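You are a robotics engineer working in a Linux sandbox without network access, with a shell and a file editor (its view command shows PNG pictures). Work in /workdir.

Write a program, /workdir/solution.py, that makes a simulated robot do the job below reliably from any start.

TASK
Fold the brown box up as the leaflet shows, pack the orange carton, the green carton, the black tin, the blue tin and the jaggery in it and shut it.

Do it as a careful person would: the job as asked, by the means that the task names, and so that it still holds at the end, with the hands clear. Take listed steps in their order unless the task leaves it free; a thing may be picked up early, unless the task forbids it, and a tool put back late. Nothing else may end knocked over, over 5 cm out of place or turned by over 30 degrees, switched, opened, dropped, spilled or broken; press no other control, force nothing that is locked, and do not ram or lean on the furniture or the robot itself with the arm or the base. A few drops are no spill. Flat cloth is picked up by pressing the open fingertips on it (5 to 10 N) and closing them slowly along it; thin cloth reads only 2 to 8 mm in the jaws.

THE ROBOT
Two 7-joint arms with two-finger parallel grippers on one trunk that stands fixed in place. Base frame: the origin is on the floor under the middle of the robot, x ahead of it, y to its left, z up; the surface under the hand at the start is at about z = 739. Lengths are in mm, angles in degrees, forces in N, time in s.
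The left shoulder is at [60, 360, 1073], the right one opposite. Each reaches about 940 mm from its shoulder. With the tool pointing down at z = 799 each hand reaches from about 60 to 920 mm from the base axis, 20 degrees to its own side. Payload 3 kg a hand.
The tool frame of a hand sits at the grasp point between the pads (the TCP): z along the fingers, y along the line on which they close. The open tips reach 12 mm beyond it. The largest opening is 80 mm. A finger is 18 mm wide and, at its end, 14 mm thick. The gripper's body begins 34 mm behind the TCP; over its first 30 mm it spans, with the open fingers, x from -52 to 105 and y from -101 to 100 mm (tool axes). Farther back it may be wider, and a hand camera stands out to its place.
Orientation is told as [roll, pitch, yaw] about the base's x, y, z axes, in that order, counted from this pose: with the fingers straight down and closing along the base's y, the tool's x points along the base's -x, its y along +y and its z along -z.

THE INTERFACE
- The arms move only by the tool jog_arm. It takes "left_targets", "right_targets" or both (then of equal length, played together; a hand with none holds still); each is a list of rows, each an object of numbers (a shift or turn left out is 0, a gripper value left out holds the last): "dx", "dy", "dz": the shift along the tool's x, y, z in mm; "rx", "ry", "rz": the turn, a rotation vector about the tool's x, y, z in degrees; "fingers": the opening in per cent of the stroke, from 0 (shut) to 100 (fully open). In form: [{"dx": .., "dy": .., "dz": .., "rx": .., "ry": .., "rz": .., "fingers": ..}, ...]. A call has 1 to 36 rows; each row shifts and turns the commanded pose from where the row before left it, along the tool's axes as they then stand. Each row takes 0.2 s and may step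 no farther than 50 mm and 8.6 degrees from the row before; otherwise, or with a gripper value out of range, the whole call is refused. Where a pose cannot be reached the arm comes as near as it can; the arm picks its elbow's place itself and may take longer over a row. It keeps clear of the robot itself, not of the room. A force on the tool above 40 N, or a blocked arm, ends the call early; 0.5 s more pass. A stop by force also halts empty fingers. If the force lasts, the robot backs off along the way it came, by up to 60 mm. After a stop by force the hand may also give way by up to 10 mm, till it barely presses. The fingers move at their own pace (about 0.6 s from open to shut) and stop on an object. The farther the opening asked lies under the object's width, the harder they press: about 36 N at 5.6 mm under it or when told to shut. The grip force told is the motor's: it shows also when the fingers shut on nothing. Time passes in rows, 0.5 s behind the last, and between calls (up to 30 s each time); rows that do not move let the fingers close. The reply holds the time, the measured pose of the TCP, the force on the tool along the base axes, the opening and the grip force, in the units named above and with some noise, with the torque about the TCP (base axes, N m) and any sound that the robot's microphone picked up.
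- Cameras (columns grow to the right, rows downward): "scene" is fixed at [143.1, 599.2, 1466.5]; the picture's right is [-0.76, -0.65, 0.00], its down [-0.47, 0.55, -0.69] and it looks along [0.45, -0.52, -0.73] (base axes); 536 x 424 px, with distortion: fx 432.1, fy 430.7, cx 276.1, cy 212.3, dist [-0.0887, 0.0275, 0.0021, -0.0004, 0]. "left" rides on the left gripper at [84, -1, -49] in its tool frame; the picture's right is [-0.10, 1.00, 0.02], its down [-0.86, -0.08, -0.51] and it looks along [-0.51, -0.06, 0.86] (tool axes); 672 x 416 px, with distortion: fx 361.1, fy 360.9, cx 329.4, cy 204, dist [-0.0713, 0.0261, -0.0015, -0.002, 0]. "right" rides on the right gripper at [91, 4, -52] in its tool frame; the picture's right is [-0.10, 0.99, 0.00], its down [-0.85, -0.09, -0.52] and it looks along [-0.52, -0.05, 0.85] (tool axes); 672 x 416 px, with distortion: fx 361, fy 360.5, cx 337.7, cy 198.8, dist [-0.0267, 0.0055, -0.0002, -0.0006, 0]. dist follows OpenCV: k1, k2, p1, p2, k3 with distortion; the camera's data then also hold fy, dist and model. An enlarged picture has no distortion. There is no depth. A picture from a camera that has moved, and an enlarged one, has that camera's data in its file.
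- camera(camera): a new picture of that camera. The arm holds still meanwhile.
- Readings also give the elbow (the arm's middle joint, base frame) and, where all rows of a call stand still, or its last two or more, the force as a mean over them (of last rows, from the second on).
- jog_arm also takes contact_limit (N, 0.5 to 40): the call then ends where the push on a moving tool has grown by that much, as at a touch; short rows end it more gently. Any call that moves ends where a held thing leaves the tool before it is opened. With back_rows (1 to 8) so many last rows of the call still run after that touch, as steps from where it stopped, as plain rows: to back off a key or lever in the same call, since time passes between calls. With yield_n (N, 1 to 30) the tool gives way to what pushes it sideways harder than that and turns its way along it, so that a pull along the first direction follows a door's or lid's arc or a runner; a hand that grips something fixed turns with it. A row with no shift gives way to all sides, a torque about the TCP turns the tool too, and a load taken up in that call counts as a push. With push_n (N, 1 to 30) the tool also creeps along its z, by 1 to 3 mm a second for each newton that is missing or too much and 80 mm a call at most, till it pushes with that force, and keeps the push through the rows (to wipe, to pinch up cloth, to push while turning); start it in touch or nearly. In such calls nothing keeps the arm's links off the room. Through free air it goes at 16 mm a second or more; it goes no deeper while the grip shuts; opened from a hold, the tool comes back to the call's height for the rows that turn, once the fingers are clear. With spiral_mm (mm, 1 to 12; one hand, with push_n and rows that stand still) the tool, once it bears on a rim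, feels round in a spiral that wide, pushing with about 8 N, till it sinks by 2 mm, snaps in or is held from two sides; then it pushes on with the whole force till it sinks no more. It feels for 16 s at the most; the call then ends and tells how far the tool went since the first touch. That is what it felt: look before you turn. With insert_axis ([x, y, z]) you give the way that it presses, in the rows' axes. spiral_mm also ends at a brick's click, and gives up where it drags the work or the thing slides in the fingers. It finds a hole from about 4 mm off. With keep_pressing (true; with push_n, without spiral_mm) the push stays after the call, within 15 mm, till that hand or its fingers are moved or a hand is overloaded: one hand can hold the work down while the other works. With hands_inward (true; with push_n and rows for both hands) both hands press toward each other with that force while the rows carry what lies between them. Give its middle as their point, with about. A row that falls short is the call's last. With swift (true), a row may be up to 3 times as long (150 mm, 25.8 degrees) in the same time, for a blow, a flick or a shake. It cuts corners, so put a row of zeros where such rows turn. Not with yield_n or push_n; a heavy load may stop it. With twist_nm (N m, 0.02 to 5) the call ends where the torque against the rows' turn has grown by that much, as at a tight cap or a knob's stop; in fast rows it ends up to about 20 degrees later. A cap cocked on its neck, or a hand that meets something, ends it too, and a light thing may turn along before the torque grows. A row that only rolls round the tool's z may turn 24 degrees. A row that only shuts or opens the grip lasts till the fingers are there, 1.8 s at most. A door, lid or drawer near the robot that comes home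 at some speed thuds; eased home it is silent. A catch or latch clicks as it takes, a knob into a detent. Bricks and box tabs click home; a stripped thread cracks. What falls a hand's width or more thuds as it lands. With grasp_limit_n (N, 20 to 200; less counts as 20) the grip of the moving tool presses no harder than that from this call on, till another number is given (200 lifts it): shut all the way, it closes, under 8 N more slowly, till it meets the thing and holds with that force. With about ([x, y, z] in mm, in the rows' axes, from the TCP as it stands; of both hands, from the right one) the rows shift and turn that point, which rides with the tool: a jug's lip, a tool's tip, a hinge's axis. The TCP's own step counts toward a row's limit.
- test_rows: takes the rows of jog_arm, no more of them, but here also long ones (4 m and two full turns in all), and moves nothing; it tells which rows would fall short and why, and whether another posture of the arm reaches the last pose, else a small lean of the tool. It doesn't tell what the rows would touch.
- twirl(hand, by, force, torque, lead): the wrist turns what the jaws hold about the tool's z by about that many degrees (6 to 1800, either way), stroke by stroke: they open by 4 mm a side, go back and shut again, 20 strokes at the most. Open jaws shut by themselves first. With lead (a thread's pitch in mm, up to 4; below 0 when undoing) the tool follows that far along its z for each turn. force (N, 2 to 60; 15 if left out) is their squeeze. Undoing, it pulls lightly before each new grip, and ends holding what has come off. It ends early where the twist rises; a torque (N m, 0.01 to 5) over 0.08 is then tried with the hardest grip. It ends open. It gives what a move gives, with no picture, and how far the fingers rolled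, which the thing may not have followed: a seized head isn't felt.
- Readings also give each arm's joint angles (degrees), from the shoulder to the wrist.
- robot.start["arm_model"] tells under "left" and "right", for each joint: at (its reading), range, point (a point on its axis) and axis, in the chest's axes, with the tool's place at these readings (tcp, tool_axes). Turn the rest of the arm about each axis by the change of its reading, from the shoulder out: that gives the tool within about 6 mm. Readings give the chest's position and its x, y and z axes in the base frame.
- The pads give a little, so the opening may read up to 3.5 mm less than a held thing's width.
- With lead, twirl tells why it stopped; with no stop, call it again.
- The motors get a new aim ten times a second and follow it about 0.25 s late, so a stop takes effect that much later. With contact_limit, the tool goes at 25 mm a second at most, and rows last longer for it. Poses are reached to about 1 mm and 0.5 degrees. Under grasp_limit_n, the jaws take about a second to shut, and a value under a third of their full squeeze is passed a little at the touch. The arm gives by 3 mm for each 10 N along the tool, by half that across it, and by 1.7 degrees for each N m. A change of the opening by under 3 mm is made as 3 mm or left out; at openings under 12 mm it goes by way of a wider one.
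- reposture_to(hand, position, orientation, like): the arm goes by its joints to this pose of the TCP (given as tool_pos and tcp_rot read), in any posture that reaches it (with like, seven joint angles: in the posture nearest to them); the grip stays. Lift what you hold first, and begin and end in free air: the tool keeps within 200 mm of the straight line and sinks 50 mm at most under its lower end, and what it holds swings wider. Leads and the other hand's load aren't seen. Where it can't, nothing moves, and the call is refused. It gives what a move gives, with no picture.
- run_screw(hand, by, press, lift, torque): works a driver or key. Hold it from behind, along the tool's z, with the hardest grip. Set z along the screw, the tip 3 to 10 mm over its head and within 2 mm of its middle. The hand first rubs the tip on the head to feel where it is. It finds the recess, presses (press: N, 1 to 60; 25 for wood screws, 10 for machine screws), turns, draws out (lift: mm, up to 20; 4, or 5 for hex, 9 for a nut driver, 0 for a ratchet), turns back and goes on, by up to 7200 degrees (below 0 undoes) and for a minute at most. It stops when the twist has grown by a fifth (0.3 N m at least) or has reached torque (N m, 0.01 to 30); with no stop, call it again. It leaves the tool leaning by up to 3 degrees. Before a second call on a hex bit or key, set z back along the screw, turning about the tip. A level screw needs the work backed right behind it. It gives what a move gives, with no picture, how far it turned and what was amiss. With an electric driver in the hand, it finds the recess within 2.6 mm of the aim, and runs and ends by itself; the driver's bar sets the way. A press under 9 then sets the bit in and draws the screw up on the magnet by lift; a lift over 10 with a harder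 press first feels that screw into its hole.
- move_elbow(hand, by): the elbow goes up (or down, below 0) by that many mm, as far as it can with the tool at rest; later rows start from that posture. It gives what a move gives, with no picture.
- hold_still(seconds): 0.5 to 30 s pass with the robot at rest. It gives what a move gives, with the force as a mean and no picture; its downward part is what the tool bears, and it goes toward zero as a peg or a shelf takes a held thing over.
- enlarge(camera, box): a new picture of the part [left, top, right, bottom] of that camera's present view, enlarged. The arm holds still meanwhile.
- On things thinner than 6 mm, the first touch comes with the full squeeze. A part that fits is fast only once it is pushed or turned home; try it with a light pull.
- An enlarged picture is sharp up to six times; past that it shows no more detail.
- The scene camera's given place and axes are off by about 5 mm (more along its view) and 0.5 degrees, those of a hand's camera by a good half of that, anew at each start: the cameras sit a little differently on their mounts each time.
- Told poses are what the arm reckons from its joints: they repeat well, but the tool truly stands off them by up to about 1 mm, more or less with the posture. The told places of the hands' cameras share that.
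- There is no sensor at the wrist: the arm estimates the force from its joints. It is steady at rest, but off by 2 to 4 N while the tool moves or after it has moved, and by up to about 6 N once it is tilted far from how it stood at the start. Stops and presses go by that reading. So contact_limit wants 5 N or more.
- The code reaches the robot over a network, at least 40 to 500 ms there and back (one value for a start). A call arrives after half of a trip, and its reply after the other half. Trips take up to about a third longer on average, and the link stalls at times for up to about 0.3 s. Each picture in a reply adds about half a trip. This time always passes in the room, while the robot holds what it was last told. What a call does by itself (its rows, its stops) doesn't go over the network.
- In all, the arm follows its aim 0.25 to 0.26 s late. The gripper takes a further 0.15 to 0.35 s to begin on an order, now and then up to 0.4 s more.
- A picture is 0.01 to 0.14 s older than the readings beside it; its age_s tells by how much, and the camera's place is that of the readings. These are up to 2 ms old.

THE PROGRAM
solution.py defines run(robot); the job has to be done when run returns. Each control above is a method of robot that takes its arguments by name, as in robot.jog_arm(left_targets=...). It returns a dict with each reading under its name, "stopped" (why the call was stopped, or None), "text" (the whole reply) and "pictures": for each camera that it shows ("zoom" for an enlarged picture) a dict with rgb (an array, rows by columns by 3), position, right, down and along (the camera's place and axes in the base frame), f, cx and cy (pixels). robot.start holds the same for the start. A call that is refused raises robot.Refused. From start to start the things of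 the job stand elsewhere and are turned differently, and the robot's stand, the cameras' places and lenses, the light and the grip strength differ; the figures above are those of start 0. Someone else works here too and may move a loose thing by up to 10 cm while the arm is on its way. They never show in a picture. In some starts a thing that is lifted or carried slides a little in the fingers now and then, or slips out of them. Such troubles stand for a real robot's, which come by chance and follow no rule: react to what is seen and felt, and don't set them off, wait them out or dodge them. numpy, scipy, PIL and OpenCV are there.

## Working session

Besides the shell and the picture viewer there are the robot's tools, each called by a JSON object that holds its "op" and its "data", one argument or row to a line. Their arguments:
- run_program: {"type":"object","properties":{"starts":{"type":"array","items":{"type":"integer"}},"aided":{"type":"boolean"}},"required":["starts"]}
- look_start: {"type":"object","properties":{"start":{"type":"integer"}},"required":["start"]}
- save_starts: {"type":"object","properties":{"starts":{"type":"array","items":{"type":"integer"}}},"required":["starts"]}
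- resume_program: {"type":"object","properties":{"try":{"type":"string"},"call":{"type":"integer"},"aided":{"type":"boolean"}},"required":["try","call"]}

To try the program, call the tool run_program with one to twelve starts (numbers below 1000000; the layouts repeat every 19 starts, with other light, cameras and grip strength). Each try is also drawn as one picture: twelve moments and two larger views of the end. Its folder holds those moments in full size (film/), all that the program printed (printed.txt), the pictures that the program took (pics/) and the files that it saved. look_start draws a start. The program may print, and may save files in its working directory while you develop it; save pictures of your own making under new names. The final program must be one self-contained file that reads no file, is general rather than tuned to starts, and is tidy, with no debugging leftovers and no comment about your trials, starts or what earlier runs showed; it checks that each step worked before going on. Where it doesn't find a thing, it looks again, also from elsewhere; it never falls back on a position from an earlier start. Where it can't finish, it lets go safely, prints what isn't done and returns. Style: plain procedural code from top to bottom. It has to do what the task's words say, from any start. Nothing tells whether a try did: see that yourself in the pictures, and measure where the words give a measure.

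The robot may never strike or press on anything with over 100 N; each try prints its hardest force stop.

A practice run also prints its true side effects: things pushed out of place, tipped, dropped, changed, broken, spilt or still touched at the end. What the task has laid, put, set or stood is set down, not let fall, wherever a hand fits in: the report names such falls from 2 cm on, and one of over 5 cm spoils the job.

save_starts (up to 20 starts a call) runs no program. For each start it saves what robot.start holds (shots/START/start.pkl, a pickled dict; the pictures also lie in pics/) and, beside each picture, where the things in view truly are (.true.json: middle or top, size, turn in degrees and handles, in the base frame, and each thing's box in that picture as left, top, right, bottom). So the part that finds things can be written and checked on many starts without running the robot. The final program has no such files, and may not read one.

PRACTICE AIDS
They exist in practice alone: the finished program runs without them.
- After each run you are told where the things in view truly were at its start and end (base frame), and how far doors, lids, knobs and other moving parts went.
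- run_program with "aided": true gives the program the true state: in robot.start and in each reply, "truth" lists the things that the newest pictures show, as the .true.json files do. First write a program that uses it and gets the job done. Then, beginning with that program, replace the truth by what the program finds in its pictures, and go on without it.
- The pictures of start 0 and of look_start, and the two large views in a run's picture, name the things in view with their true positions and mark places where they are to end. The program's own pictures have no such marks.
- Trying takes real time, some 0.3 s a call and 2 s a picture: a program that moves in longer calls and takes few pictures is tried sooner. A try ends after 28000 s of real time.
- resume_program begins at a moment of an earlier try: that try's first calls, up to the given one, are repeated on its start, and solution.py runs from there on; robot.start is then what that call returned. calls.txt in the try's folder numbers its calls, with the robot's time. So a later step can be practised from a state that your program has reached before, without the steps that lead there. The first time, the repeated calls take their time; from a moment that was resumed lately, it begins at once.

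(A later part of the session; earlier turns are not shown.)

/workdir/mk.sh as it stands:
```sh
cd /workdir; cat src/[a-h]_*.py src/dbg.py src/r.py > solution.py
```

```bash
cd /workdir && cat src/f_lid.py src/g_pack.py src/dbg.py dev/r_job.py dev/r_data.py
```

```text
# ---------------------------------------------------------------- folding the lid

def on_lid(pose, wall, lid=0, pitch=0):
    """A pose given on the flat lid, once the back wall and the lid are bent so far and the box is tipped forward."""
    return about((0, -80, 0.5), rx(pitch), about((0, 79, 1.5), rx(wall - pitch), about((0, 129.2, 1.5), rx(lid), pose)))


def beside_lid(s, x, z, opening, pad=-1):
    """A hand that points across the flat lid, with the tip of its lower (-1) or upper (+1) pad at x and z over the card."""
    axes = np.array([[0, 1, 0], [0, 0, -s], [-s, 0, 0]], float).T
    return at((s * x, 227, 1.5 + z), axes, (0, -s * pad * opening / 2, TIP), opening)


def wing_grip(s, angle, wall=LID_SLOPE, back=0, opening=0):
    """A hand that holds a wing by its faces."""
    grip = about((s * 110, 227, 0), rz(s * 12), beside_lid(s, 110 + back, -opening / 2, opening))
    return on_lid(about((s * 87, 0, 1.5), ry(-s * angle), grip), wall)


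def flap_grip(angle, wall, back=0, opening=0):
    grip = at((20, 297, 1.5), rx(-90) @ outward(RIGHT, 38), (0, 0, TIP + back), opening)
    return on_lid(about((0, 277.3, 1.5), rx(angle), grip), wall)


def raise_back():
    """Tips the box forward to get a finger under the lid, and carries the back wall upright."""
    grip = (-45, 16, 5)
    carry = beside_lid(LEFT, 92, -1.5, 30)
    take_side(*grip)
    move(RIGHT, [side_grip(*grip, pitch) for pitch in ramp(5, 35, 5)])
    move(LEFT, (vec(-230, 60, 220), outward(LEFT), 60))
    repose(LEFT, on_lid(beside_lid(LEFT, 200, -30, 60), 35, pitch=35), LEVEL_POSTURE)
    move(LEFT, [on_lid(pose, 35, pitch=35) for pose in (beside_lid(LEFT, 92, -30, 60), carry)], step=15)
    stages = [(np.interp(k, (0, 7, 14), (35, 56, 95)), max(0, 35 - 5 * k)) for k in range(15)]
    move_hands({LEFT: [on_lid(carry, wall, pitch=pitch) for wall, pitch in stages], RIGHT: [side_grip(*grip, pitch) for _, pitch in stages]})
    wait(SETTING_TIME)
    move(LEFT, [on_lid(carry, wall) for wall in ramp(90, LID_SLOPE, 5)] + [wing_grip(LEFT, 0, back=-14, opening=3), wing_grip(LEFT, 0, opening=3)])
    require(set_fingers(LEFT, 0) > 1, 'the left wing is not between the fingers')
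    set_fingers(RIGHT, 40)
    move(RIGHT, [shifted(aim(RIGHT), z=85), (vec(250, 30, 220), outward(RIGHT), 60)])
    repose(RIGHT, on_lid(beside_lid(RIGHT, 220, 40, 60), LID_SLOPE), LEVEL_POSTURE)


def crease_wings():
    """Cranks both wings up by their faces, so that they stay a little raised."""
    move(RIGHT, [wing_grip(RIGHT, 0, back=back, opening=60) for back in (40, 0)], step=15)
    require(set_fingers(RIGHT, 0) > 1, 'the right wing is not between the fingers')
    move_hands({s: [wing_grip(s, angle) for angle in ramp(4, 68, 4)] for s in HAND})
    wait(5)
    move_hands({s: [wing_grip(s, angle) for angle in ramp(68, 30, 4)] for s in HAND})


def clasp(s, wall):
    """The lid and its doubled wing loosely between the fingers."""
    return on_lid(beside_lid(s, 45, -1.5, 15), wall)


def bend_wing(s, wall):
    """Pushes a wing well past square with the upper finger, while the lower finger comes to back the lid."""
    def push(angle):
        if angle < 90:
            return on_lid(beside_lid(s, 87 + on_face(angle, 41)[0], 41 * sind(angle) - 8, 50, 1), wall)
        x, z = on_face(angle, 33)
        return on_lid(beside_lid(s, 87 + x, z, z + np.interp(angle, (100, 125), (17, 2)), 1), wall)

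    set_fingers(s, 30)
    move(s, [wing_grip(s, 30, wall, 30, 30), on_lid(beside_lid(s, 140, 13, 50, 1), wall)], step=15)
    move(s, [push(angle) for angle in ramp(30, 145, 5)] + [clasp(s, wall)], step=8, rewind=14)


def free_wing(s, wall):
    """Opens the clasp and follows the wing's edge outward with the upper finger."""
    def follow(angle):
        x, z = on_face(angle, 41)
        return on_lid(beside_lid(s, 82 + x, z, z + np.interp(angle, (140, 160), (6, 2)), 1), wall)

    move(s, [follow(angle) for angle in ramp(160, 100, 6)], step=6)
    move(s, [on_lid(beside_lid(s, x, 52, 75, 1), wall) for x in (76, 130, 200)], step=20)


def fold_lid():
    """One hand holds the lid by a wing or by its flap while the other hand bends the next part."""
    raise_back(); peek('back')
    crease_wings(); peek('cw')
    bend_wing(RIGHT, LID_SLOPE); peek('rw')
    wait(SETTING_TIME)
    free_wing(RIGHT, LID_SLOPE); peek('rfree')
    move(LEFT, [wing_grip(LEFT, 30, wall) for wall in ramp(LID_SLOPE, FLAP_SLOPE, 4)])
    take_posture(RIGHT)
    move(RIGHT, [raised(aim(RIGHT), 290), flap_grip(0, FLAP_SLOPE, 60, 50)])
    move(RIGHT, flap_grip(0, FLAP_SLOPE, 0, 50), step=10)
    require(set_fingers(RIGHT, 0) > 1, 'the flap is not between the fingers')
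    bend_wing(LEFT, FLAP_SLOPE); peek('lw')
    stages = [(angle, np.interp(angle, (20, 92), (FLAP_SLOPE, REST_SLOPE))) for angle in ramp(4, 92, 4)]
    move_hands({RIGHT: [flap_grip(*stage) for stage in stages], LEFT: [clasp(LEFT, wall) for _, wall in stages]})
    wait(3); peek('fl')
    move(RIGHT, [flap_grip(angle, REST_SLOPE) for angle in ramp(92, 48, 5)])
    free_wing(LEFT, REST_SLOPE); peek('lfree')
    set_fingers(RIGHT, 50)
    move(RIGHT, [flap_grip(48, REST_SLOPE, 42, 50), shifted(flap_grip(48, REST_SLOPE, 50, 50), 80, -100)], step=20)


# ---------------------------------------------------------------- shutting

def astride_corner(flap, lid):
    """The right hand with one fingertip on the lid and the other on the flap."""
    y, z = on_face(flap, 24)
    rear, front = vec(10, 239, 0), vec(10, 277.3 + y, 1.5 + z)
    opening = np.linalg.norm(front - rear)
    axes = rx(np.degrees(np.arctan2(front[2], front[1] - rear[1])) - 180) @ outward(RIGHT)
    return on_lid(at(rear, axes, (0, -opening / 2, TIP), opening), 90, lid)


def lid_press(lid, roll, opening):
    """The rear fingertip of the right hand on the lid."""
    return at(on_lid((vec(10, 239, 0), DOWN, None), 90, lid)[0], rx(roll) @ outward(RIGHT), (0, -opening / 2, TIP), opening)


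def wall_stop(end, x, y, z):
    """Two fingertips side by side outside the front (-1) or back (+1) wall, with the hand leaning away from the box."""
    return at((x, end * y, z), rx(-35 if end > 0 else 18) @ rz(-end * 90) @ DOWN, (-9, 0, TIP), 70)


def prop(x, wall, lid=0):
    """The shut fingers of the left hand across the outside of the lid."""
    behind = 21 * abs(cosd(wall + lid - 70)) + 9 * abs(sind(wall + lid - 70))
    return at(on_lid((vec(-x, 250, -behind), DOWN, None), wall, lid)[0], on_lid(beside_lid(LEFT, 0, 0, 0), 70)[1], (0, 0, TIP), 0)


def shut_lid():
    low = min(state['folds']['back wall'] + state['folds']['lid'] * 0.7, 80) - 8
    move(LEFT, (vec(-230, 60, 220), outward(LEFT), 0))
    repose(LEFT, prop(200, 55), LEVEL_POSTURE)
    reach(RIGHT, wall_stop(-1, -30, 100, 30))
    move(RIGHT, wall_stop(-1, -30, 81, 30), step=6)
    move(LEFT, [prop(130, low), prop(52, low)], step=20)
    move(LEFT, [prop(52, wall) for wall in ramp(low, 90, 4)] + [prop(52, 90, lid) for lid in ramp(4, 48, 4)]); peek('over')
    wait(2)
    move(RIGHT, [wall_stop(-1, -30, 110, 35), wall_stop(-1, 0, 130, 170)]); peek('free'); DBG['tag'] = 'propped'; call('camera', camera='right'); DBG['tag'] = None
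    reach(RIGHT, shifted(lid_press(47, -25, 80), z=15), 200)
    move(RIGHT, lid_press(48, -25, 80), step=5); peek('on')
    move(LEFT, [prop(52, 90, 42), prop(130, 90, 42), prop(230, 90, 42)], step=25)
    move(RIGHT, [lid_press(lid, roll, 80) for lid, roll in ((55, -20), (60, -10))], step=5); peek('L60')
    take_posture(LEFT)
    move(RIGHT, astride_corner(70, 60), step=5, swing=4)
    move(LEFT, wall_stop(1, -165, 130, 200)); peek('astride')
    reach(LEFT, wall_stop(1, -15, 110, 45), 130)
    move(LEFT, wall_stop(1, -15, 78.5, 45), step=6); peek('stop')
    move(RIGHT, [astride_corner(flap, 62) for flap in ramp(80, 115, 8)], step=5, swing=4); peek('c')
    for l in (70, 73, 76): move(RIGHT, astride_corner(115, l), step=4); peek('L%d' % l)
    opening = aim(RIGHT)[2]
    move(RIGHT, [lid_press(lid, roll, opening) for lid, roll in ((78, 15), (80, 5), (82, 0), (89.5, -3))], step=3, swing=3); peek('shut')
    wait(SETTING_TIME)
    move(LEFT, [wall_stop(1, -15, 110, 50), wall_stop(1, -15, 130, 130), wall_stop(1, -165, 130, 200)])


# ---------------------------------------------------------------- packing

def upright(x, y, z, heading=90, opening=None):
    """A hand that points down, with the middle of its fingertips at a place."""
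    return at((x, y, z), rz(heading) @ DOWN, (0, 0, TIP), opening)


def distance_to(thing, points):
    """How far points in the base frame lie outside a thing, seen from above."""
    local = np.abs((points - thing['top']) @ rz(thing['yaw']))[..., :2]
    if thing['round']:
        return np.linalg.norm(local, axis=-1) - thing['width'] / 2
    over = local - (thing['length'] / 2, thing['width'] / 2)
    return np.linalg.norm(np.maximum(over, 0), axis=-1) + np.minimum(over.max(axis=-1), 0)


def best_grasp(thing, others):
    """The grasp that leaves the most room round the fingers: its merit, its heading and its shift along the thing."""
    half = thing['width'] / 2 + 6
    fingers = np.array([(x, k * y, 0) for x in (-9, 0, 9) for k in (-1, 1) for y in (half, half + 9, half + 17)])
    if thing['round']:
        choices = [(heading, 0) for heading in range(-80, 100, 10)]
    else:
        choices = [((thing['yaw'] + 80) % 180 - 80, shift) for shift in range(-18, 19, 3)]
    grasps = []
    for heading, shift in choices:
        points = thing['top'] + (fingers + (shift, 0, 0)) @ rz(heading).T
        room = min([8] + [distance_to(other, points).min() for other in others])
        grasps.append((room - 0.15 * abs(shift) - 0.005 * abs(heading - 10), heading, shift))
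    return max(grasps)


def pick_up(thing, heading, shift):
    x, y, top = to_box((thing['top'] + rz(heading) @ vec(shift, 0, 0), DOWN, None))[0]
    grasp = upright(x, y, top - 13.5, heading - state['yaw'], thing['width'] + 12)
    reach(RIGHT, shifted(grasp, z=22))
    if not move(RIGHT, grasp, step=5, contact_limit=8):
        return False
    set_fingers(RIGHT, 0, grasp_limit_n=20)
    move(RIGHT, upright(x, y, 46, heading - state['yaw']), step=12)
    return abs(reading(RIGHT, 'opening') - thing['width']) < 8


def set_down(thing, x, y, heading):
    """Carries a thing low to the box, over its right wall and down to its floor."""
    move(RIGHT, upright(215, y, 46, heading))
    move(RIGHT, [upright(170, y, 70, heading), upright(x, y, 70, heading)])
    move(RIGHT, upright(x, y, 35, heading), step=15)
    move(RIGHT, upright(x, y, 9.5, heading), step=5, contact_limit=8)
    show('down', RIGHT)
    set_fingers(RIGHT, thing['width'] + 8)
    move(RIGHT, upright(x, y, 35, heading), step=12)


def nudge(thing, s, x, y):
    """Pushes a thing on the box's floor toward side s with the back of the shut fingers."""
    behind = thing['width'] / 2 + 14.5
    set_fingers(RIGHT, 0)
    move(RIGHT, upright(x - s * (behind + 6), y, 32))
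    move(RIGHT, upright(x - s * (behind + 6), y, 10), step=5, contact_limit=8)
    move(RIGHT, upright(s * (77 - thing['width'] / 2 - behind), y, 10), step=4)
    move(RIGHT, [shifted(aim(RIGHT), x=-4 * s), shifted(aim(RIGHT), x=-4 * s, z=70)], step=15)


def pack():
    for name, (s, y) in zip(THINGS, ((LEFT, 26), (RIGHT, 26), (LEFT, -37), (RIGHT, -37), (0, 0))):
        things = true_things()
        thing = things.pop(name)
        _, heading, shift = best_grasp(thing, things.values())
        require(pick_up(thing, heading, shift), 'not picked'); wait(1); print(name, state['reply']['right_ft_force'], state['reply']['right_opening'], thing['width'])
        set_down(thing, 32 * s, y + shift, 90 if s else 0)
        if s:
            nudge(thing, s, 32 * s, y)
        move(RIGHT, upright(0, -20, 200)); wait(1); print(state['reply']['right_ft_force']); DBG['tag'] = 'packed'; call('camera', camera='right'); DBG['tag'] = None; show(name); true_frame(False)
        print([(to_box((t['top'], DOWN, 0))[0].round(), round(t['yaw'] - state['yaw'])) for t in true_things().values() if abs(to_box((t['top'], DOWN, 0))[0][0]) < 100])



# ---- development only
import pickle
np.set_printoptions(precision=1, suppress=True, linewidth=200)
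TRUTH = {}; DBG = {'n': 0, 'log': 'log.pkl', 'shown': {}}
_call = call
def note(r):
    for t in (r.get('truth') or []): TRUTH[t['name']] = t
    keep = ('taken', 'truth') if 'taken' in r else [k for k in r if k.endswith(('tool_pos', 'tcp_rot', 'ft_force', 'opening', 'stopped'))]
    with open(DBG['log'], 'ab') as f: pickle.dump({k: r.get(k) for k in keep} | {'frame': (state.get('origin'), state.get('yaw')), 'tag': DBG.get('tag')}, f)
def call(control, **a):
    r = _call(control, **a); DBG['n'] += 1; note(r)
    if r['stopped'] and 'contact_limit' not in a: print('  %d STOP' % DBG['n'], r['stopped'][8:75])
    for l in r['text'].split('\n'):
        if 'out of reach' in l: print('  %d !!' % DBG['n'], l[:22], '..', l[l.rfind('row '):][:110])
        if l.startswith('heard'): print('  %d' % DBG['n'], l[:40])
    return r
SHORT = {'right side':'RS','left side':'LS','front wall':'FW','back wall':'BW','wall top':'WT','inner wall':'IW','lid':'LID','lid flap':'FL','right front ear':'RFE','left front ear':'LFE','right back ear':'RBE','left back ear':'LBE','right lid wing':'RW','left lid wing':'LW'}
def fmt(v, d=0): return ','.join('%.*f' % (d, x) for x in v)
def show(tag, *hands):
    t = '%d %s:' % (DBG['n'], tag)
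    for s in hands: t += ' %s(%s)F(%s)g%.1f' % (HAND[s][0], fmt(measured(s)[0], 1), fmt(reading(s, 'ft_force')@rz(state['yaw'])), reading(s, 'opening'))
    for n, b in TRUTH.items():
        if n == 'brown box': v = ' box(%s)y%.0ft%.0f' % (fmt((b['centre']-state['origin'])@rz(state['yaw'])), b['yaw']-state['yaw'], b['tilt'])
        elif 'now' in b: v = ' %s=%d' % (SHORT.get(n[10:], n[10:]), round(b['now']))
        else: continue
        if DBG['shown'].get(n, v if v.endswith('=0') else None) != v: t += v
        DBG['shown'][n] = v
    print(t)
def true_frame(z=True):
    b = TRUTH['brown box']
    state['origin'] = vec(*b['centre'][:2], b['centre'][2]-1.5 if z else state['origin'][2]); state['yaw'] = b['yaw']
def begin(robot):
    state.update(robot=robot, reply=robot.start, clicks=0, origin=vec(520, 100, 739), yaw=-90.0)
    state['aim'] = {s: to_base(measured(s)) for s in HAND}; note(robot.start)
def mark(t): pass
def _project(pic, P):
    d = np.asarray(P, float) - pic['position']
    return vec(pic['cx'], pic['cy'])+pic['f']*vec(d@pic['right'], d@pic['down'])/(d@pic['along'])
def peek(tag, P=(0, 60, 70), half=85):
    if 'scene' not in DBG: DBG['scene'] = state['robot'].start['pictures'].get('scene') or call('camera', camera='scene')['pictures']['scene']
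    u, v = _project(DBG['scene'], to_base((vec(*P), DOWN, 0))[0])
    call('enlarge', camera='scene', box=[int(max(0,u-half*1.26)), int(max(0,v-half)), int(min(535,u+half*1.26)), int(min(423,v+half))]); show(tag, *HAND); mark(tag)
def true_folds(): state['folds'] = {n[10:]: t['now'] for n, t in TRUTH.items() if 'now' in t}
def true_things():
    return {n: dict(top=vec(*t['centre'][:2], t['foot_top_z'][1]), yaw=t['yaw'], round='carton' not in n, length=t['size'][0], width=t['size'][1]) for n, t in TRUTH.items() if n in THINGS}
def survey(tag, first=RIGHT):
    withdraw(first); withdraw(-first); DBG['tag'] = tag
    for s in HAND: call('camera', camera=HAND[s])
    DBG['tag'] = None; show(tag); true_frame(False); true_folds(); mark(tag)
def job():
    survey('flat')
    crease_right_side(); survey('cr')
    crease_left_side(); survey('cl', LEFT)
    for s in (RIGHT, LEFT): fold_side(s, 0); survey('side', s)
    for s in (LEFT, RIGHT):
        h = s if state['origin'][0] > 490 else RIGHT
        hold_down(LEFT, 108, 200) if h == RIGHT else take_side(40, 16, 0)
        fold_ear(h, s, -1, 0); survey('fe', h)
    crease_front(); survey('cf')
    hold_down(LEFT, 45, 90, 18); raise_front(); roll_front(); survey('front')
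    hold_down(LEFT, 108, 200); fold_ear(RIGHT, RIGHT, 1, 2); survey('rbe')
    take_side(-45, 16, 5); fold_ear(LEFT, LEFT, 1, 2); set_fingers(RIGHT, 40); survey('lbe', LEFT)
    fold_lid(); survey('lid')
    shut_lid(); survey('end', LEFT)
def run(robot):
    begin(robot); state['origin'][2]=738.5
    try:
        for s in HAND: call('camera', camera=HAND[s])
        true_frame(False)
        state['folds'] = {'back wall': 41, 'lid': 0}
        shut_lid(); survey('end', LEFT)
    except RuntimeError as e: print('FAILED', str(e)[:80]); peek('stop')
def post(x, y, z, heading):
    return to_box((vec(x, y, state['origin'][2] + z), rz(heading) @ DOWN, 0))
def snap(tag, *cams):
    DBG['tag'] = tag
    for c in cams: call('camera', camera=c)
    DBG['tag'] = None; mark(tag)
def job():
    move_hands({s: post(430, 175 - 155 * s, 310, 0) for s in HAND}); snap('ahead', 'left', 'right')
    move_hands({s: post(520, 110 - 240 * s, 450, 90 * s) for s in HAND}); snap('high', 'left', 'right')
    true_frame(); c = to_base((vec(0, 60, 0), DOWN, 0))[0]; x, y = np.clip(c[:2], (470, 100), (600, 240))
    move_hands({s: post(x, y - 165 * s, 250, 90 * s) for s in HAND}); snap('low', 'left', 'right')
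    move(RIGHT, post(450, -250, 300, 0))
    x, y = to_base((vec(0, 50, 0), DOWN, 0))[0][:2]
    reach(LEFT, post(x, y, 28, -90)); move(LEFT, post(x, y, 2, -90), step=3, contact_limit=7); print('touch %.1f' % (measured(LEFT)[0][2] - TIP - 3), reading(LEFT, 'ft_force'))
    move(LEFT, [post(x, y, 40, -90), post(x, y, 150, -90), post(520, 420, 280, -90)]); mark('touch')
    for x, y in ((430, -320), (430, -100), (600, -200)): move(RIGHT, post(x, y, 300, 0)); snap('wide', 'right')
    for n, t in true_things().items():
        h = 10 if t['round'] else (t['yaw'] + 80) % 180 - 80
        p = t['top'] + rz(h) @ vec(25, 0, 0)
        d = p[:2] - (60, -360); p[:2] -= d * max(0, 1 - 760 / np.linalg.norm(d))
        move(RIGHT, with_opening(post(p[0], p[1], 170, h), 0)); snap('close', 'right')
        move(RIGHT, with_opening(post(*t['top'][:2], 66, h), t['width'] + 12), step=20); snap('near', 'right'); move(RIGHT, shifted(aim(RIGHT), z=60))
def run(robot):
    begin(robot)
    try: job()
    except RuntimeError as e: print('FAILED', str(e)[:80])
```

```bash
cd /workdir && cat dev/r_full.py dev/cal.py dev/plan.py dev/plan2.py dev/vt.py dev/th.py dev/dry.py dev/slack.py dev/fake.py dev/logs.py; ls; cat dev/mont.py mont.py 2>/dev/null
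```

```text
def survey(tag, first=RIGHT):
    withdraw(first); withdraw(-first); DBG['tag'] = tag
    for s in HAND: call('camera', camera=HAND[s])
    DBG['tag'] = None; show(tag); true_frame(False); true_folds(); mark(tag)
def job():
    survey('flat')
    crease_right_side(); survey('cr')
    crease_left_side(); survey('cl', LEFT)
    for s in (RIGHT, LEFT): fold_side(s, 0); survey('side', s)
    for s in (LEFT, RIGHT): hold_down(LEFT, 108, 200); fold_ear(RIGHT, s, -1, 0); survey('fe')
    crease_front(); survey('cf')
    hold_down(LEFT, 45, 90, 18); raise_front(); roll_front(); survey('front')
    hold_down(LEFT, 108, 200); fold_ear(RIGHT, RIGHT, 1, 2); survey('rbe')
    take_side(-45, 16, 5); fold_ear(LEFT, LEFT, 1, 2); set_fingers(RIGHT, 40); survey('lbe', LEFT)
    fold_lid(); survey('lid')
    shut_lid(); survey('end', LEFT)
def slide(goal, yaw):
    grip = at((0, -72.35, -0.5), rx(-30) @ rz(90) @ DOWN, (-9, 0, TIP), 72)
    reach(LEFT, shifted(grip, z=12)); move(LEFT, grip, step=3); show('slots', LEFT)
    state['origin'], state['yaw'] = vec(*goal, state['origin'][2]), yaw
    move(LEFT, grip, step=10, swing=3); show('slid', LEFT)
def run(robot):
    begin(robot)
    try:
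        move_hands({s: [(vec(s*230, 0, 380), rz(90+45*s)@DOWN, 80), (vec(s*230, 0, 450), outward(s, -5), 80)] for s in HAND})
        for s in HAND: repose(s, aim(s), UPRIGHT_POSTURE[s])
        for c in ('left', 'right', 'scene'): call('camera', camera=c)
        true_frame(); slide((470, 165), -76)
        job()
    except RuntimeError as e: print('FAILED', str(e)[:80]); peek('stop')
import sys; sys.path.insert(0,'/workdir/dev')
from vt import *
from multiprocessing import Pool
def go(st):
    m.state['mounts']={s:np.zeros(6) for s in m.HAND}; S=shots(66 if st<48 else 67,st); G={}
    for t,V,T in S: G.setdefault(t,[]).extend(V)
    tb=true_box(S[2][2])
    t0=time.time()
    V=G['ahead']+G['high']
    b=m.search_box(dict(x=520,y=150,z=739,yaw=0),V,280,180); s='%d %.0fs search %s'%(st,time.time()-t0,diff(tb|b,tb))
    b=m.fit_box(b,V,('x','y','z','yaw'),(14,9,5,3,2),(-1,1)); s+=' fit '+diff(tb|b,tb)
    V=V+G['low']
    b=m.fit_box(b,V,('x','y','z','yaw'),(9,5,3,2),(-1,1)); s+=' low '+diff(tb|b,tb)
    b=m.fit_box(dict(b,z=tb['z']+.3),V,('x','y','yaw'),(5,3,2,2),(-1,1)); s+=' z '+diff(tb|b,tb)
    pickle.dump(m.state['mounts'],open('/tmp/mounts%d.pkl'%st,'wb'))
    return s+' '+' '.join('%.2f'%m.edge_marks(b,[v]).mean() for v in V)+' '+str(m.state['mounts'][-1])+str(m.state['mounts'][1])
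if __name__=='__main__':
    with Pool(2) as p: print('\n'.join(p.map(go,range(38,57))))
import sys; sys.path.insert(0,'/workdir/dev')
from vt import *
def data(st):
    m.state['mounts']={s:np.zeros(6) for s in m.HAND}; S=shots(66 if st<48 else 67,st); G={}
    for t,V,T in S: G.setdefault(t,[]).extend(V)
    m.state['mounts']=pickle.load(open('/tmp/mounts%d.pkl'%st,'rb'))
    return S,G,true_box(S[2][2])
def tile(ims,cols):
    ims=ims+[np.zeros_like(ims[0])]*(-len(ims)%cols)
    return np.vstack([np.hstack(ims[i:i+cols]) for i in range(0,len(ims),cols)])
if __name__=='__main__':
    out=[]
    for st in range(38,57):
        S,G,b=data(st)
        g=m.level_grid((560,130),b['z'],125,4)
        P=np.array([m.from_above(v,v['rgb'],g,np.nan) for v in G['ahead']+G['high']+G['low']])
        im=np.nan_to_num(np.nanmedian(P,axis=0))[::-1,:,::-1].astype(np.uint8).copy()
        cv2.putText(im,str(st),(2,14),0,.5,(0,255,255)); out.append(im)
    cv2.imwrite('pics/a.png',tile(out,7))
import sys; sys.path.insert(0,'/workdir/dev')
from plan import *
from multiprocessing import Pool
def go(st):
    S,G,b=data(st); m.state.update(origin=m.vec(b['x'],b['y'],b['z']),yaw=b['yaw']); V=G['ahead']+G['high']+G['low']
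    t0=time.time(); room,edge=m.map_table(V); t1=time.time(); way=m.plan_slide(room,edge); t2=time.time()
    g=m.level_grid(m.MAP_MIDDLE,b['z'],167,3)
    im=np.nan_to_num(np.nanmedian([m.from_above(v,v['rgb'],g,np.nan) for v in V],axis=0))[:,:,::-1].astype(np.uint8).copy()
    im[np.abs(m.map_value(room,g))<5]=(0,0,255); im[np.abs((g-edge[0])@edge[1])<2]=(255,255,0)
    O=m.box_model()[4][~m.box_model()[3]]; cl=[]
    for k,(x,y,a) in enumerate(way):
        P=O@m.rz(a).T+(x,y,0); cl.append(m.map_value(room,P).min())
        if k%4==3:
            for u,w in (P[:,:2]-m.MAP_MIDDLE)/3+167: cv2.circle(im,(int(u),int(w)),int(k==11),(0,255,0) if k==11 else (255,255,255),-1)
    im=im[::-1].copy(); cv2.putText(im,str(st),(2,14),0,.5,(0,255,255))
    return im,'%d %.1f %.1f goal %s clear %.0f end %.0f hands %.0f edge %.0f'%(st,t1-t0,t2-t1,way[-1],min(cl),cl[-1],m.map_value(room,m.HANDS_ROOM@m.rz(a).T+(x,y,0)).min(),(m.vec(x,y,0)-edge[0])@edge[1])
if __name__=='__main__':
    with Pool(2) as p: R=p.map(go,range(38,57))
    print('\n'.join(r[1] for r in R)); cv2.imwrite('pics/a.png',tile([r[0] for r in R],5))
import sys; sys.path.insert(0,'/workdir/dev')
from logs import *
import vis0, cv2, time
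FOLDS=[p[0] for p in m.box_model()[0][1:]]
def shots(n,start='*',T=None):
    """groups of pictures taken in a row: (tag, views, truth so far)"""
    L=load(n,start); d=glob.glob('/workdir/runs/%03d_start%s'%(n,start))[0]
    K=[k for k,r in enumerate(L) if k and 'taken' in r]
    fs=dict(zip(K,sorted(glob.glob(d+'/pics/*.png'),key=lambda f:int(f.split('/')[-1].split('_')[0]))[3 if glob.glob(d+'/pics/000_*') else 1:])); T=dict(T or {}); out=[]
    for k,r in enumerate(L):
        T.update({t['name']:t for t in r.get('truth') or []})
        if 'left_tool_pos' in r: m.state.update(reply=r,origin=r['frame'][0],yaw=r['frame'][1])
        if k in fs and 'zoom' not in fs[k] and 'scene' not in fs[k]:
            if k-1 not in fs or not out: out.append([r['tag'],[],None])
            out[-1][1].append(m.as_view(1 if 'right' in fs[k] else -1,vis0.load(fs[k]))); out[-1][2]=dict(T)
    return out
def diff(a,b,tol=2): return ' '.join('%s %.1f'%(k,a[k]-b[k]) for k in ('x','y','z','yaw'))+' |'+''.join(' %s %d/%d'%(m.SHORT[k],round(a[k]),round(b[k])) for k in FOLDS if abs(a[k]-b[k])>tol)
def true_box(T):
    b=T['brown box']; box=dict(x=b['centre'][0],y=b['centre'][1],z=b['centre'][2]-1.5,yaw=b['yaw'])
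    box.update({n:T.get('brown box '+n,{}).get('now',0) for n in FOLDS}); return box
def draw(box,views,k=1):
    out=[]
    for v,(P,t) in zip(views,m.box_edges(box,views)):
        im=cv2.resize(v['rgb'][:,:,::-1].astype(np.uint8),None,fx=k,fy=k,interpolation=cv2.INTER_CUBIC); s=m.showing(box,v,P)
        for (u,w),c in zip(m.project(v,P[s]),m.edge_marks(box,[v])): cv2.circle(im,(int((u+.5)*k*16-8),int((w+.5)*k*16-8)),18,(0,255*float(c),255*float(1-c)),-1,cv2.LINE_AA,4)
        out.append(im)
    return np.hstack(out)
import sys; sys.path.insert(0,'/workdir/dev')
from plan import *
from multiprocessing import Pool
def err(t,T):
    return np.r_[t['place']-T['centre'][:2],t['level']-8,0 if t['round'] else (t['yaw']-T['yaw']+90)%180-90,t['width']-T['size'][1],0 if t['round'] else t['length']-T['size'][0],100*t['match']]
def go(st):
    S,G,b=data(st); R=[]; z=b['z']; m.state['origin']=m.vec(b['x'],b['y'],z)
    m.state['card']=np.nanmedian([m.tint_of(m.from_above(v,v['rgb'],m.level_grid((b['x'],b['y']),z,12,5),np.nan)) for v in G['ahead']+G['high']+G['low'] if v['hand']==1],axis=(0,1,2))
    T=[x for x in S if x[0]=='wide'][-1][2]; N=[x for x in S if x[0]=='near']; names=[n for n in T if n in m.THINGS]
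    W={n:m.spot_thing(n,G['wide'],(620,-220),8,300) for n in names}; mid=np.median([t['place'] for t in W.values()],axis=0)
    for n,(_,V,T2),C in zip(names,N,G['close']):
        t0=time.time(); t=m.spot_thing(n,G['wide'],mid,8,190); e0=err(t,T[n]); t1=time.time()
        t=m.fit_thing(m.spot_thing(n,[C],t['place'],8,110),[C],[8]); e1=err(t,T[n]); t2=time.time()
        e2=err(m.fit_thing(t,V,[8]),T2[n]); e3=err(m.fit_thing(t,V+[C],[0,8]),T2[n])
        # best false match: the thing painted out
        F=[]
        for v in G['wide']+[C]:
            v=dict(v,rgb=v['rgb'].copy()); P=m.silhouette(dict(t,width=t['width']+8,length=t['length']+8),v,z+18)[0]+(*t['place'],z+18)
            cv2.fillConvexPoly(v['rgb'],cv2.convexHull(m.project(v,P).astype(np.int32)),(np.nan,)*3); F.append(v)
        f=[m.spot_thing(n,F[:3],mid,8,190)['match'],m.spot_thing(n,F[3:],t['place'],8,110)['match'],m.fit_thing(m.spot_thing(n,F[3:],t['place'],8,110),F[3:],[8])['match']]
        R.append((st,n,e0,e1,e2,e3,err(W[n],T[n]),f,t1-t0,t2-t1))
    return R
if __name__=='__main__':
    with Pool(2) as p: R=sum(p.map(go,range(38,57)),[])
    print('time',np.mean([r[8:] for r in R],axis=0))
    for n in m.THINGS:
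        print(n,'false',100*np.max([r[7] for r in R if r[1]==n],axis=0))
        for k in (2,3,4,5):
            A=np.array([r[k] for r in R if r[1]==n and r[:2] not in((49,'jaggery'),(54,'orange carton'))]); print(' ',k,'max',np.abs(A).max(0)[:6].round(),'mean',A.mean(0)[:6],'match',np.sort(A[:,6])[[0,1,-1]].round())
    for r in R:
        for k in (2,3,4,5,6):
            if np.abs(r[k][:3]).max()>(4 if 6>k>2 else 8): print(r[0],r[1],k,r[k])
import sys; sys.path.insert(0,'/workdir'); sys.path.insert(0,'/workdir/dev')
import io, contextlib
from fake import *
import solution as m
from multiprocessing import Pool
def go(a):
    m.DBG['log']='/dev/null'; f=Fake((a[0],a[1],740),a[2]); out=[]
    def mark(t):
        w=f.w; s=f.tell()
        if w['gap'][0]<(14 if w['gap'][1:]==(8,8) else 22) or w['lim'][0]<8 or 'SHORT' in s: out.append(t+' '+s)
    m.mark=mark; m.require=lambda *a: None
    m.true_folds=lambda: m.state.update(folds={'back wall':44,'lid':2})
    with contextlib.redirect_stdout(io.StringIO()):
        m.begin(f); m.true_frame(); m.move_hands({s:(m.vec(s*190,0,300),m.rz(90+45*s)@m.DOWN,60) for s in m.HAND}); m.take_posture(1); m.take_posture(-1); m.withdraw(1); m.withdraw(-1); f.reset(); eval(sys.argv[2] if len(sys.argv)>2 else 'job()', vars(m))
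    return '%s %s'%(a,' | '.join(out))
if __name__=='__main__':
    with Pool(2) as p: print('\n'.join(p.map(go,eval(sys.argv[1]))))
import sys; sys.path.insert(0,'/workdir'); sys.path.insert(0,'/workdir/dev')
import io, contextlib
from fake import *
import solution as m
m.DBG['log']='/dev/null'; f=Fake((470,165,740),-76); P=[]; PH=[]
f.check=lambda: P.append(m.to_box(f.aim['right']+(0,)))
def mark(t): PH.append((t,list(P))); P.clear()
m.mark=mark; m.require=lambda *a: None; m.peek=lambda t:mark(t)
m.true_folds=lambda: m.state.update(folds={'back wall':44,'lid':2})
with contextlib.redirect_stdout(io.StringIO()):
    m.begin(f); m.true_frame(); m.move_hands({s:(m.vec(s*190,0,300),m.rz(90+45*s)@m.DOWN,60) for s in m.HAND}); m.job()
G=eval(sys.argv[1]); print(G)
for t,Q in PH:
    if not Q: continue
    row=[]
    for x,y,a in G:
        m.state.update(origin=m.vec(x,y,735),yaw=a); sl=[]
        for q in Q:
            p,R,_=m.to_base(q); d=(p-207*R[:,2]-(60,-360,1073))@R; sl.append(719-np.hypot(np.hypot(d[0],d[1])-88,d[2]))
        row.append((min(sl),Q[np.argmin(sl)][0]))
    if min(r[0] for r in row)<35: print('%-6s'%t,' '.join('%4d'%r[0] for r in row),row[0][1].round())
"""kinematic stand-in for the robot: reach, joint limits and arm gap only"""
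import numpy as np, sys
sys.path.insert(0,'/workdir/dev')
from kin import *
DOWN=np.diag([-1.,1,-1])
class Fake:
    class Refused(Exception): pass
    def __init__(s,c,yaw,jl=(17.1,3,5.3,123.4,-.3,53.6,22.6),jr=(-2.5,-9,.4,134.1,.1,55,-2.2)):
        s.q={'left':to_q(jl),'right':to_q(jr)}; s.g={'left':80,'right':80}
        s.aim={h:s.fk(h) for h in s.q}; s.c=c; s.yaw=yaw; s.reset(); s.start=s.reply()
    def reset(s): s.w={'gap':(999,0,0),'left':0,'right':0,'lim':(99,'',0)}
    def fk(s,h):
        E=frames(s.q[h])[7]; return MIR[h]@E[:3,3],MIR[h]@E[:3,:3]@MIR[h]
    def reply(s):
        r={'text':'','stopped':None,'clock':0,'pictures':{'scene':dict(position=np.array([143,599,1466.]),right=[-.76,-.65,0],down=[-.47,.55,-.69],along=[.45,-.52,-.73],f=432,cx=276,cy=212)},
           'truth':[dict(name='brown box',centre=np.array(s.c,float),yaw=s.yaw,tilt=0)]}
        for h in s.q:
            p,R=s.aim[h]
            r.update({h+'_tool_pos':p,h+'_tcp_rot':Rot.from_matrix(R@DOWN).as_euler('xyz',degrees=True),h+'_ft_force':np.zeros(3),h+'_torque':np.zeros(3),h+'_opening':s.g[h],h+'_joint angles':to_j(s.q[h])})
        return r
    def check(s):
        g=gap(s.q['left'],s.q['right'])
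        if g<s.w['gap']: s.w['gap']=g; s.w['where']=' '.join(str(((s.aim[h][0]-s.c)@Rot.from_euler('z',s.yaw,degrees=True).as_matrix()).round().astype(int)) for h in s.q)
        for h in s.q:
            m=np.degrees(np.minimum(s.q[h]-LO,HI-s.q[h])); m[3]=min(m[3],-np.degrees(s.q[h][3])-30)
            s.w['lim']=min(s.w['lim'],(round(m.min()),h[0],int(m.argmin())+1))
    def jog_arm(s,left_targets=None,right_targets=None,**k):
        W={h:w for h,w in(('left',left_targets),('right',right_targets)) if w}
        for i in range(len(next(iter(W.values())))):
            for h in W:
                w=W[h][i]; p,R=s.aim[h]
                s.aim[h]=p+R@[w['dx'],w['dy'],w['dz']],R@Rot.from_rotvec(np.radians([w['rx'],w['ry'],w['rz']])).as_matrix()
                s.q[h],e=ik(h,s.q[h],*s.aim[h],it=15); s.w[h]=max(s.w[h],round(e))
                if 'fingers' in w: s.g[h]=w['fingers']*.8
            s.check()
        return s.reply()
    def reposture_to(s,hand,position,orientation,like):
        s.aim[hand]=np.array(position),Rot.from_euler('xyz',orientation,degrees=True).as_matrix()@DOWN
        s.q[hand],e=near(hand,*s.aim[hand],like); s.w[hand]=max(s.w[hand],round(e)); s.check(); return s.reply()
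    def hold_still(s,**k): return s.reply()
    camera=enlarge=hold_still
    def tell(s):
        w=s.w; s.reset()
        return 'gap %3d(%d,%d) lim %2d%s%d'%(w['gap']+w['lim'])+(w.get('where','') if w['gap'][0]<12 else '')+''.join(' SHORT %s %d'%(h[0],w[h]) for h in s.q if w[h]>1)
import pickle,glob,numpy as np,sys
sys.path.insert(0,'/workdir')
import solution as m
def load(n,start='*'):
    f=glob.glob('/workdir/runs/%03d_start%s/log.pkl'%(n,start))[0]; out=[]
    with open(f,'rb') as h:
        while True:
            try: out.append(pickle.load(h))
            except EOFError: return out
def tell(L,ks):
    for k in ks:
        r=L[k]
        if 'left_tool_pos' not in r: continue
        m.state.update(reply=r,origin=r['frame'][0],yaw=r['frame'][1]); m.DBG['n']=k; m.show('',*m.HAND)
if __name__=='__main__': tell(load(int(sys.argv[1]),sys.argv[2]),eval(sys.argv[3]))
dev
mk.sh
mont.py
pics
runs
shots
solution.py
src
start0
import sys
from PIL import Image, ImageDraw
# usage: mont.py out cols scale files...
out, cols, sc = sys.argv[1], int(sys.argv[2]), float(sys.argv[3])
fs = sys.argv[4:]
ims = [Image.open(f).convert('RGB') for f in fs]
ims = [i.resize((int(i.width*sc), int(i.height*sc)), Image.LANCZOS) for i in ims]
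w = max(i.width for i in ims); h = max(i.height for i in ims)
rows = (len(ims)+cols-1)//cols
M = Image.new('RGB', (w*cols, h*rows))
d = ImageDraw.Draw(M)
for k,i in enumerate(ims):
    M.paste(i, ((k%cols)*w, (k//cols)*h))
    p = fs[k].split('/')
    d.text(((k%cols)*w+3, (k//cols)*h+3), (p[1]+' ' if len(p)>2 else '')+p[-1], fill=(255,255,0))
M.save(out)
```

View /workdir/start0/pics/000_scene.png

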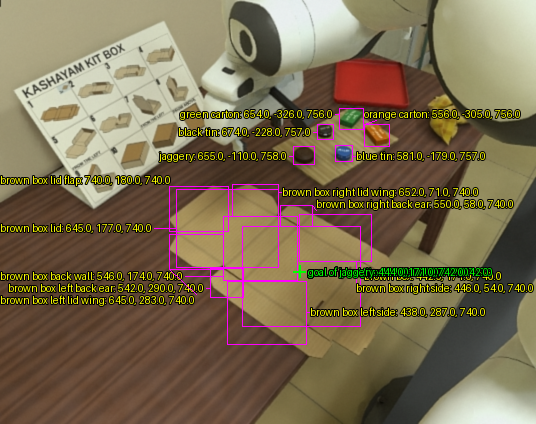

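```bash
cd /workdir && sh mk.sh && export OMP_NUM_THREADS=1 && time python dev/cal.py 2>&1 | cut -c1-230 | tail -20
```

```text
38 4s search x 3.0 y 1.5 z 0.5 yaw -1.0 | fit x -0.4 y -0.1 z 1.2 yaw -0.2 | low x 0.0 y 0.2 z 1.8 yaw -0.2 | z x 0.0 y 0.3 z 0.3 yaw -0.2 | 0.99 0.98 0.95 0.93 0.97 0.93 [ 3.1 -2.1 -3.6 -0.1 -0.   0.1][ 0.1 -2.1  3.3 -0.   0.3 -0
39 4s search x 4.0 y -3.5 z -10.5 yaw 1.0 | fit x -0.9 y -0.1 z -6.4 yaw -0.2 | low x -0.7 y -0.4 z -5.2 yaw -0.2 | z x -0.7 y -0.4 z 0.3 yaw -0.2 | 0.99 0.98 0.99 0.97 0.99 0.98 [ 4.4 -2.  -3.1  0.  -0.2  0.1][ 1.3  3.8 -5.2  0.1
40 5s search x -2.0 y 1.5 z 5.5 yaw 0.0 | fit x -1.5 y -0.1 z 4.3 yaw -0.2 | low x -0.8 y 0.2 z 3.3 yaw -0.4 | z x -0.8 y 0.2 z 0.3 yaw -0.4 | 0.99 0.99 0.97 0.98 0.97 0.98 [ 1.3 -5.7  3.2 -0.6  0.1 -0.1][ 3.1  0.2  0.6  0.3 -0.1 
41 4s search x 0.5 y -3.0 z 4.5 yaw -1.0 | fit x -1.5 y -0.2 z 1.6 yaw -0.3 | low x -1.1 y -0.3 z 0.5 yaw -0.2 | z x -1.1 y -0.3 z 0.3 yaw -0.2 | 0.97 0.98 0.97 0.96 0.98 0.97 [ 4.6 -1.  -5.1  0.2 -0.3 -0.2][ 1.7 -0.4 -1.3 -0.5  0
42 4s search x 4.5 y 1.5 z -10.5 yaw 0.0 | fit x 0.4 y 0.1 z -1.3 yaw 0.2 | low x 0.5 y 0.4 z -0.1 yaw 0.0 | z x 0.5 y 0.4 z 0.3 yaw 0.0 | 0.97 0.99 0.94 0.98 0.95 0.98 [-0.7 -5.7 -2.5  0.1  0.   0.1][-2.1 -1.1  2.1 -0.4  0.1 -0.2
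43 4s search x 2.5 y 3.0 z -3.5 yaw 0.0 | fit x -3.0 y -1.5 z 2.2 yaw 0.8 | low x -1.5 y -0.7 z 3.2 yaw 0.5 | z x -1.5 y -0.7 z 0.3 yaw 0.5 | 0.99 0.99 0.93 0.92 0.97 0.95 [-1.8  2.3  6.5  0.1 -0.2 -0.2][ 3.9  2.8  7.4  0.2  0.2 -
44 5s search x -3.0 y -2.5 z 7.5 yaw 0.0 | fit x -0.1 y -0.9 z 3.6 yaw -0.1 | low x 0.2 y -0.9 z 2.2 yaw -0.3 | z x 0.2 y -0.9 z 0.3 yaw -0.3 | 0.99 0.98 0.98 0.96 0.97 0.97 [-1.  -0.6 -0.6  0.3 -0.4  0.2][-2.   0.4  2.3  0.1  0.1
45 4s search x 4.0 y 1.0 z -2.5 yaw 0.0 | fit x -0.1 y 1.4 z -1.3 yaw -0.3 | low x -0.3 y 1.0 z -0.7 yaw -0.2 | z x -0.3 y 1.0 z 0.3 yaw -0.2 | 0.97 0.97 0.97 0.94 0.98 0.93 [-1.2 -1.8 -3.1  0.3 -0.1 -0.3][ 0.3 -2.1  0.3 -0.2  0. 
46 5s search x 1.0 y -1.5 z -6.5 yaw 0.0 | fit x -1.8 y 0.6 z -3.6 yaw 0.2 | low x -1.5 y 0.2 z -2.8 yaw 0.1 | z x -1.5 y 0.2 z 0.3 yaw 0.1 | 0.99 0.96 0.98 0.95 0.98 0.97 [ 3.4 -1.1  0.2 -0.   0.   0.1][ 0.4  2.2 -2.1 -0.1  0.2 -
47 4s search x 6.0 y 5.5 z -9.5 yaw 0.0 | fit x 0.7 y -0.2 z -2.9 yaw -0.2 | low x 0.9 y -0.2 z -1.9 yaw -0.2 | z x 0.9 y -0.2 z 0.3 yaw -0.2 | 0.98 0.96 0.96 0.95 0.97 0.96 [ 1.6 -2.6 -0.4  0.1  0.3 -0.4][ 0.3 -1.5 -3.5 -0.1  0.4
48 4s search x -4.5 y -1.0 z -1.5 yaw 0.0 | fit x -1.8 y -0.7 z -1.1 yaw -0.5 | low x -1.9 y -1.0 z -1.0 yaw -0.5 | z x -1.9 y -1.0 z 0.3 yaw -0.5 | 0.98 0.98 0.98 0.97 0.99 0.98 [ 5.1  1.6 -1.7 -0.2 -0.1  0.4][ 0.9  4.   3.5 -0.1
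49 5s search x 1.5 y 1.5 z -1.5 yaw 0.0 | fit x -1.7 y 0.3 z -1.0 yaw 0.4 | low x -1.9 y 0.3 z -0.2 yaw 0.5 | z x -1.9 y 0.3 z 0.3 yaw 0.5 | 0.98 0.98 0.91 0.92 0.98 0.96 [ 3.1 -2.7 -1.9 -0.2  0.2 -0.5][-0.6 -0.9 -0.5  0.   0.1 -0
50 4s search x 3.0 y -4.0 z -0.5 yaw 0.0 | fit x -2.5 y 0.5 z 2.3 yaw -0.4 | low x -2.0 y 0.1 z 2.5 yaw -0.3 | z x -2.0 y 0.1 z 0.3 yaw -0.3 | 0.98 0.98 0.96 0.95 0.97 0.97 [ 4.4 -1.5  5.4  0.2 -0.2  0.1][ 3.2  2.   1.8 -0.1  0.4 
51 5s search x -7.5 y -3.0 z 7.5 yaw -1.0 | fit x 0.3 y -0.8 z 6.8 yaw 0.2 | low x 0.7 y -0.9 z 5.5 yaw 0.2 | z x 0.6 y -0.8 z 0.3 yaw 0.2 | 0.97 0.99 0.97 0.94 0.93 0.90 [-5.8 -0.2  2.7 -0.1  0.6 -0.2][ 0.1  2.7  9.9 -0.3  0.   0
52 4s search x -2.5 y 1.0 z 8.5 yaw 0.0 | fit x -1.6 y -1.0 z 6.7 yaw 0.5 | low x -0.6 y -0.9 z 4.8 yaw 0.4 | z x -0.6 y -0.9 z 0.3 yaw 0.4 | 0.98 0.98 0.92 0.89 0.96 0.92 [ 2.7  1.   3.2  0.1 -0.1 -0.1][ 1.9  2.9  5.1 -0.   0.2 -
53 5s search x -4.5 y 0.5 z 8.5 yaw 0.0 | fit x -0.5 y -0.8 z 2.4 yaw -0.1 | low x -0.2 y -0.8 z 1.3 yaw -0.1 | z x -0.2 y -0.8 z 0.3 yaw -0.1 | 0.97 0.98 0.96 0.96 0.97 0.97 [-0.4  0.  -0.   0.2  0.3  0.4][-0.4  1.3  1.3 -0.1 -0.
54 4s search x -0.5 y -1.0 z 0.5 yaw 0.0 | fit x 0.1 y -0.2 z 2.2 yaw 0.1 | low x 0.0 y -0.3 z 3.1 yaw 0.0 | z x 0.0 y -0.3 z 0.3 yaw 0.0 | 0.99 0.98 0.98 0.96 0.98 0.98 [ 2.9 -0.1  1.9  0.3  0.   0.3][-0.3 -2.9  4.6  0.1  0.1  0.
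55 4s search x 3.5 y -1.5 z -5.5 yaw 0.0 | fit x 0.8 y 0.8 z -1.7 yaw -0.1 | low x 0.6 y 0.4 z 0.5 yaw -0.2 | z x 0.6 y 0.4 z 0.3 yaw -0.2 | 0.97 0.95 0.96 0.90 0.93 0.94 [ 2.1 -1.9  1.4  0.1  0.3 -0.2][ 0.3  0.7  1.9 -0.3  0.4  0
56 4s search x -2.0 y -4.5 z -3.5 yaw 0.0 | fit x -1.9 y 0.3 z -0.9 yaw 0.1 | low x -1.5 y 0.2 z 0.1 yaw 0.1 | z x -1.5 y 0.2 z 0.3 yaw 0.1 | 0.98 0.99 0.96 0.97 0.97 0.98 [-0.7 -1.7  2.9  0.2 -0.1 -0. ][-0.7  4.7  0.6 -0.  -0.   
real	1m18.744s
user	2m21.654s
sys	0m4.504s
```

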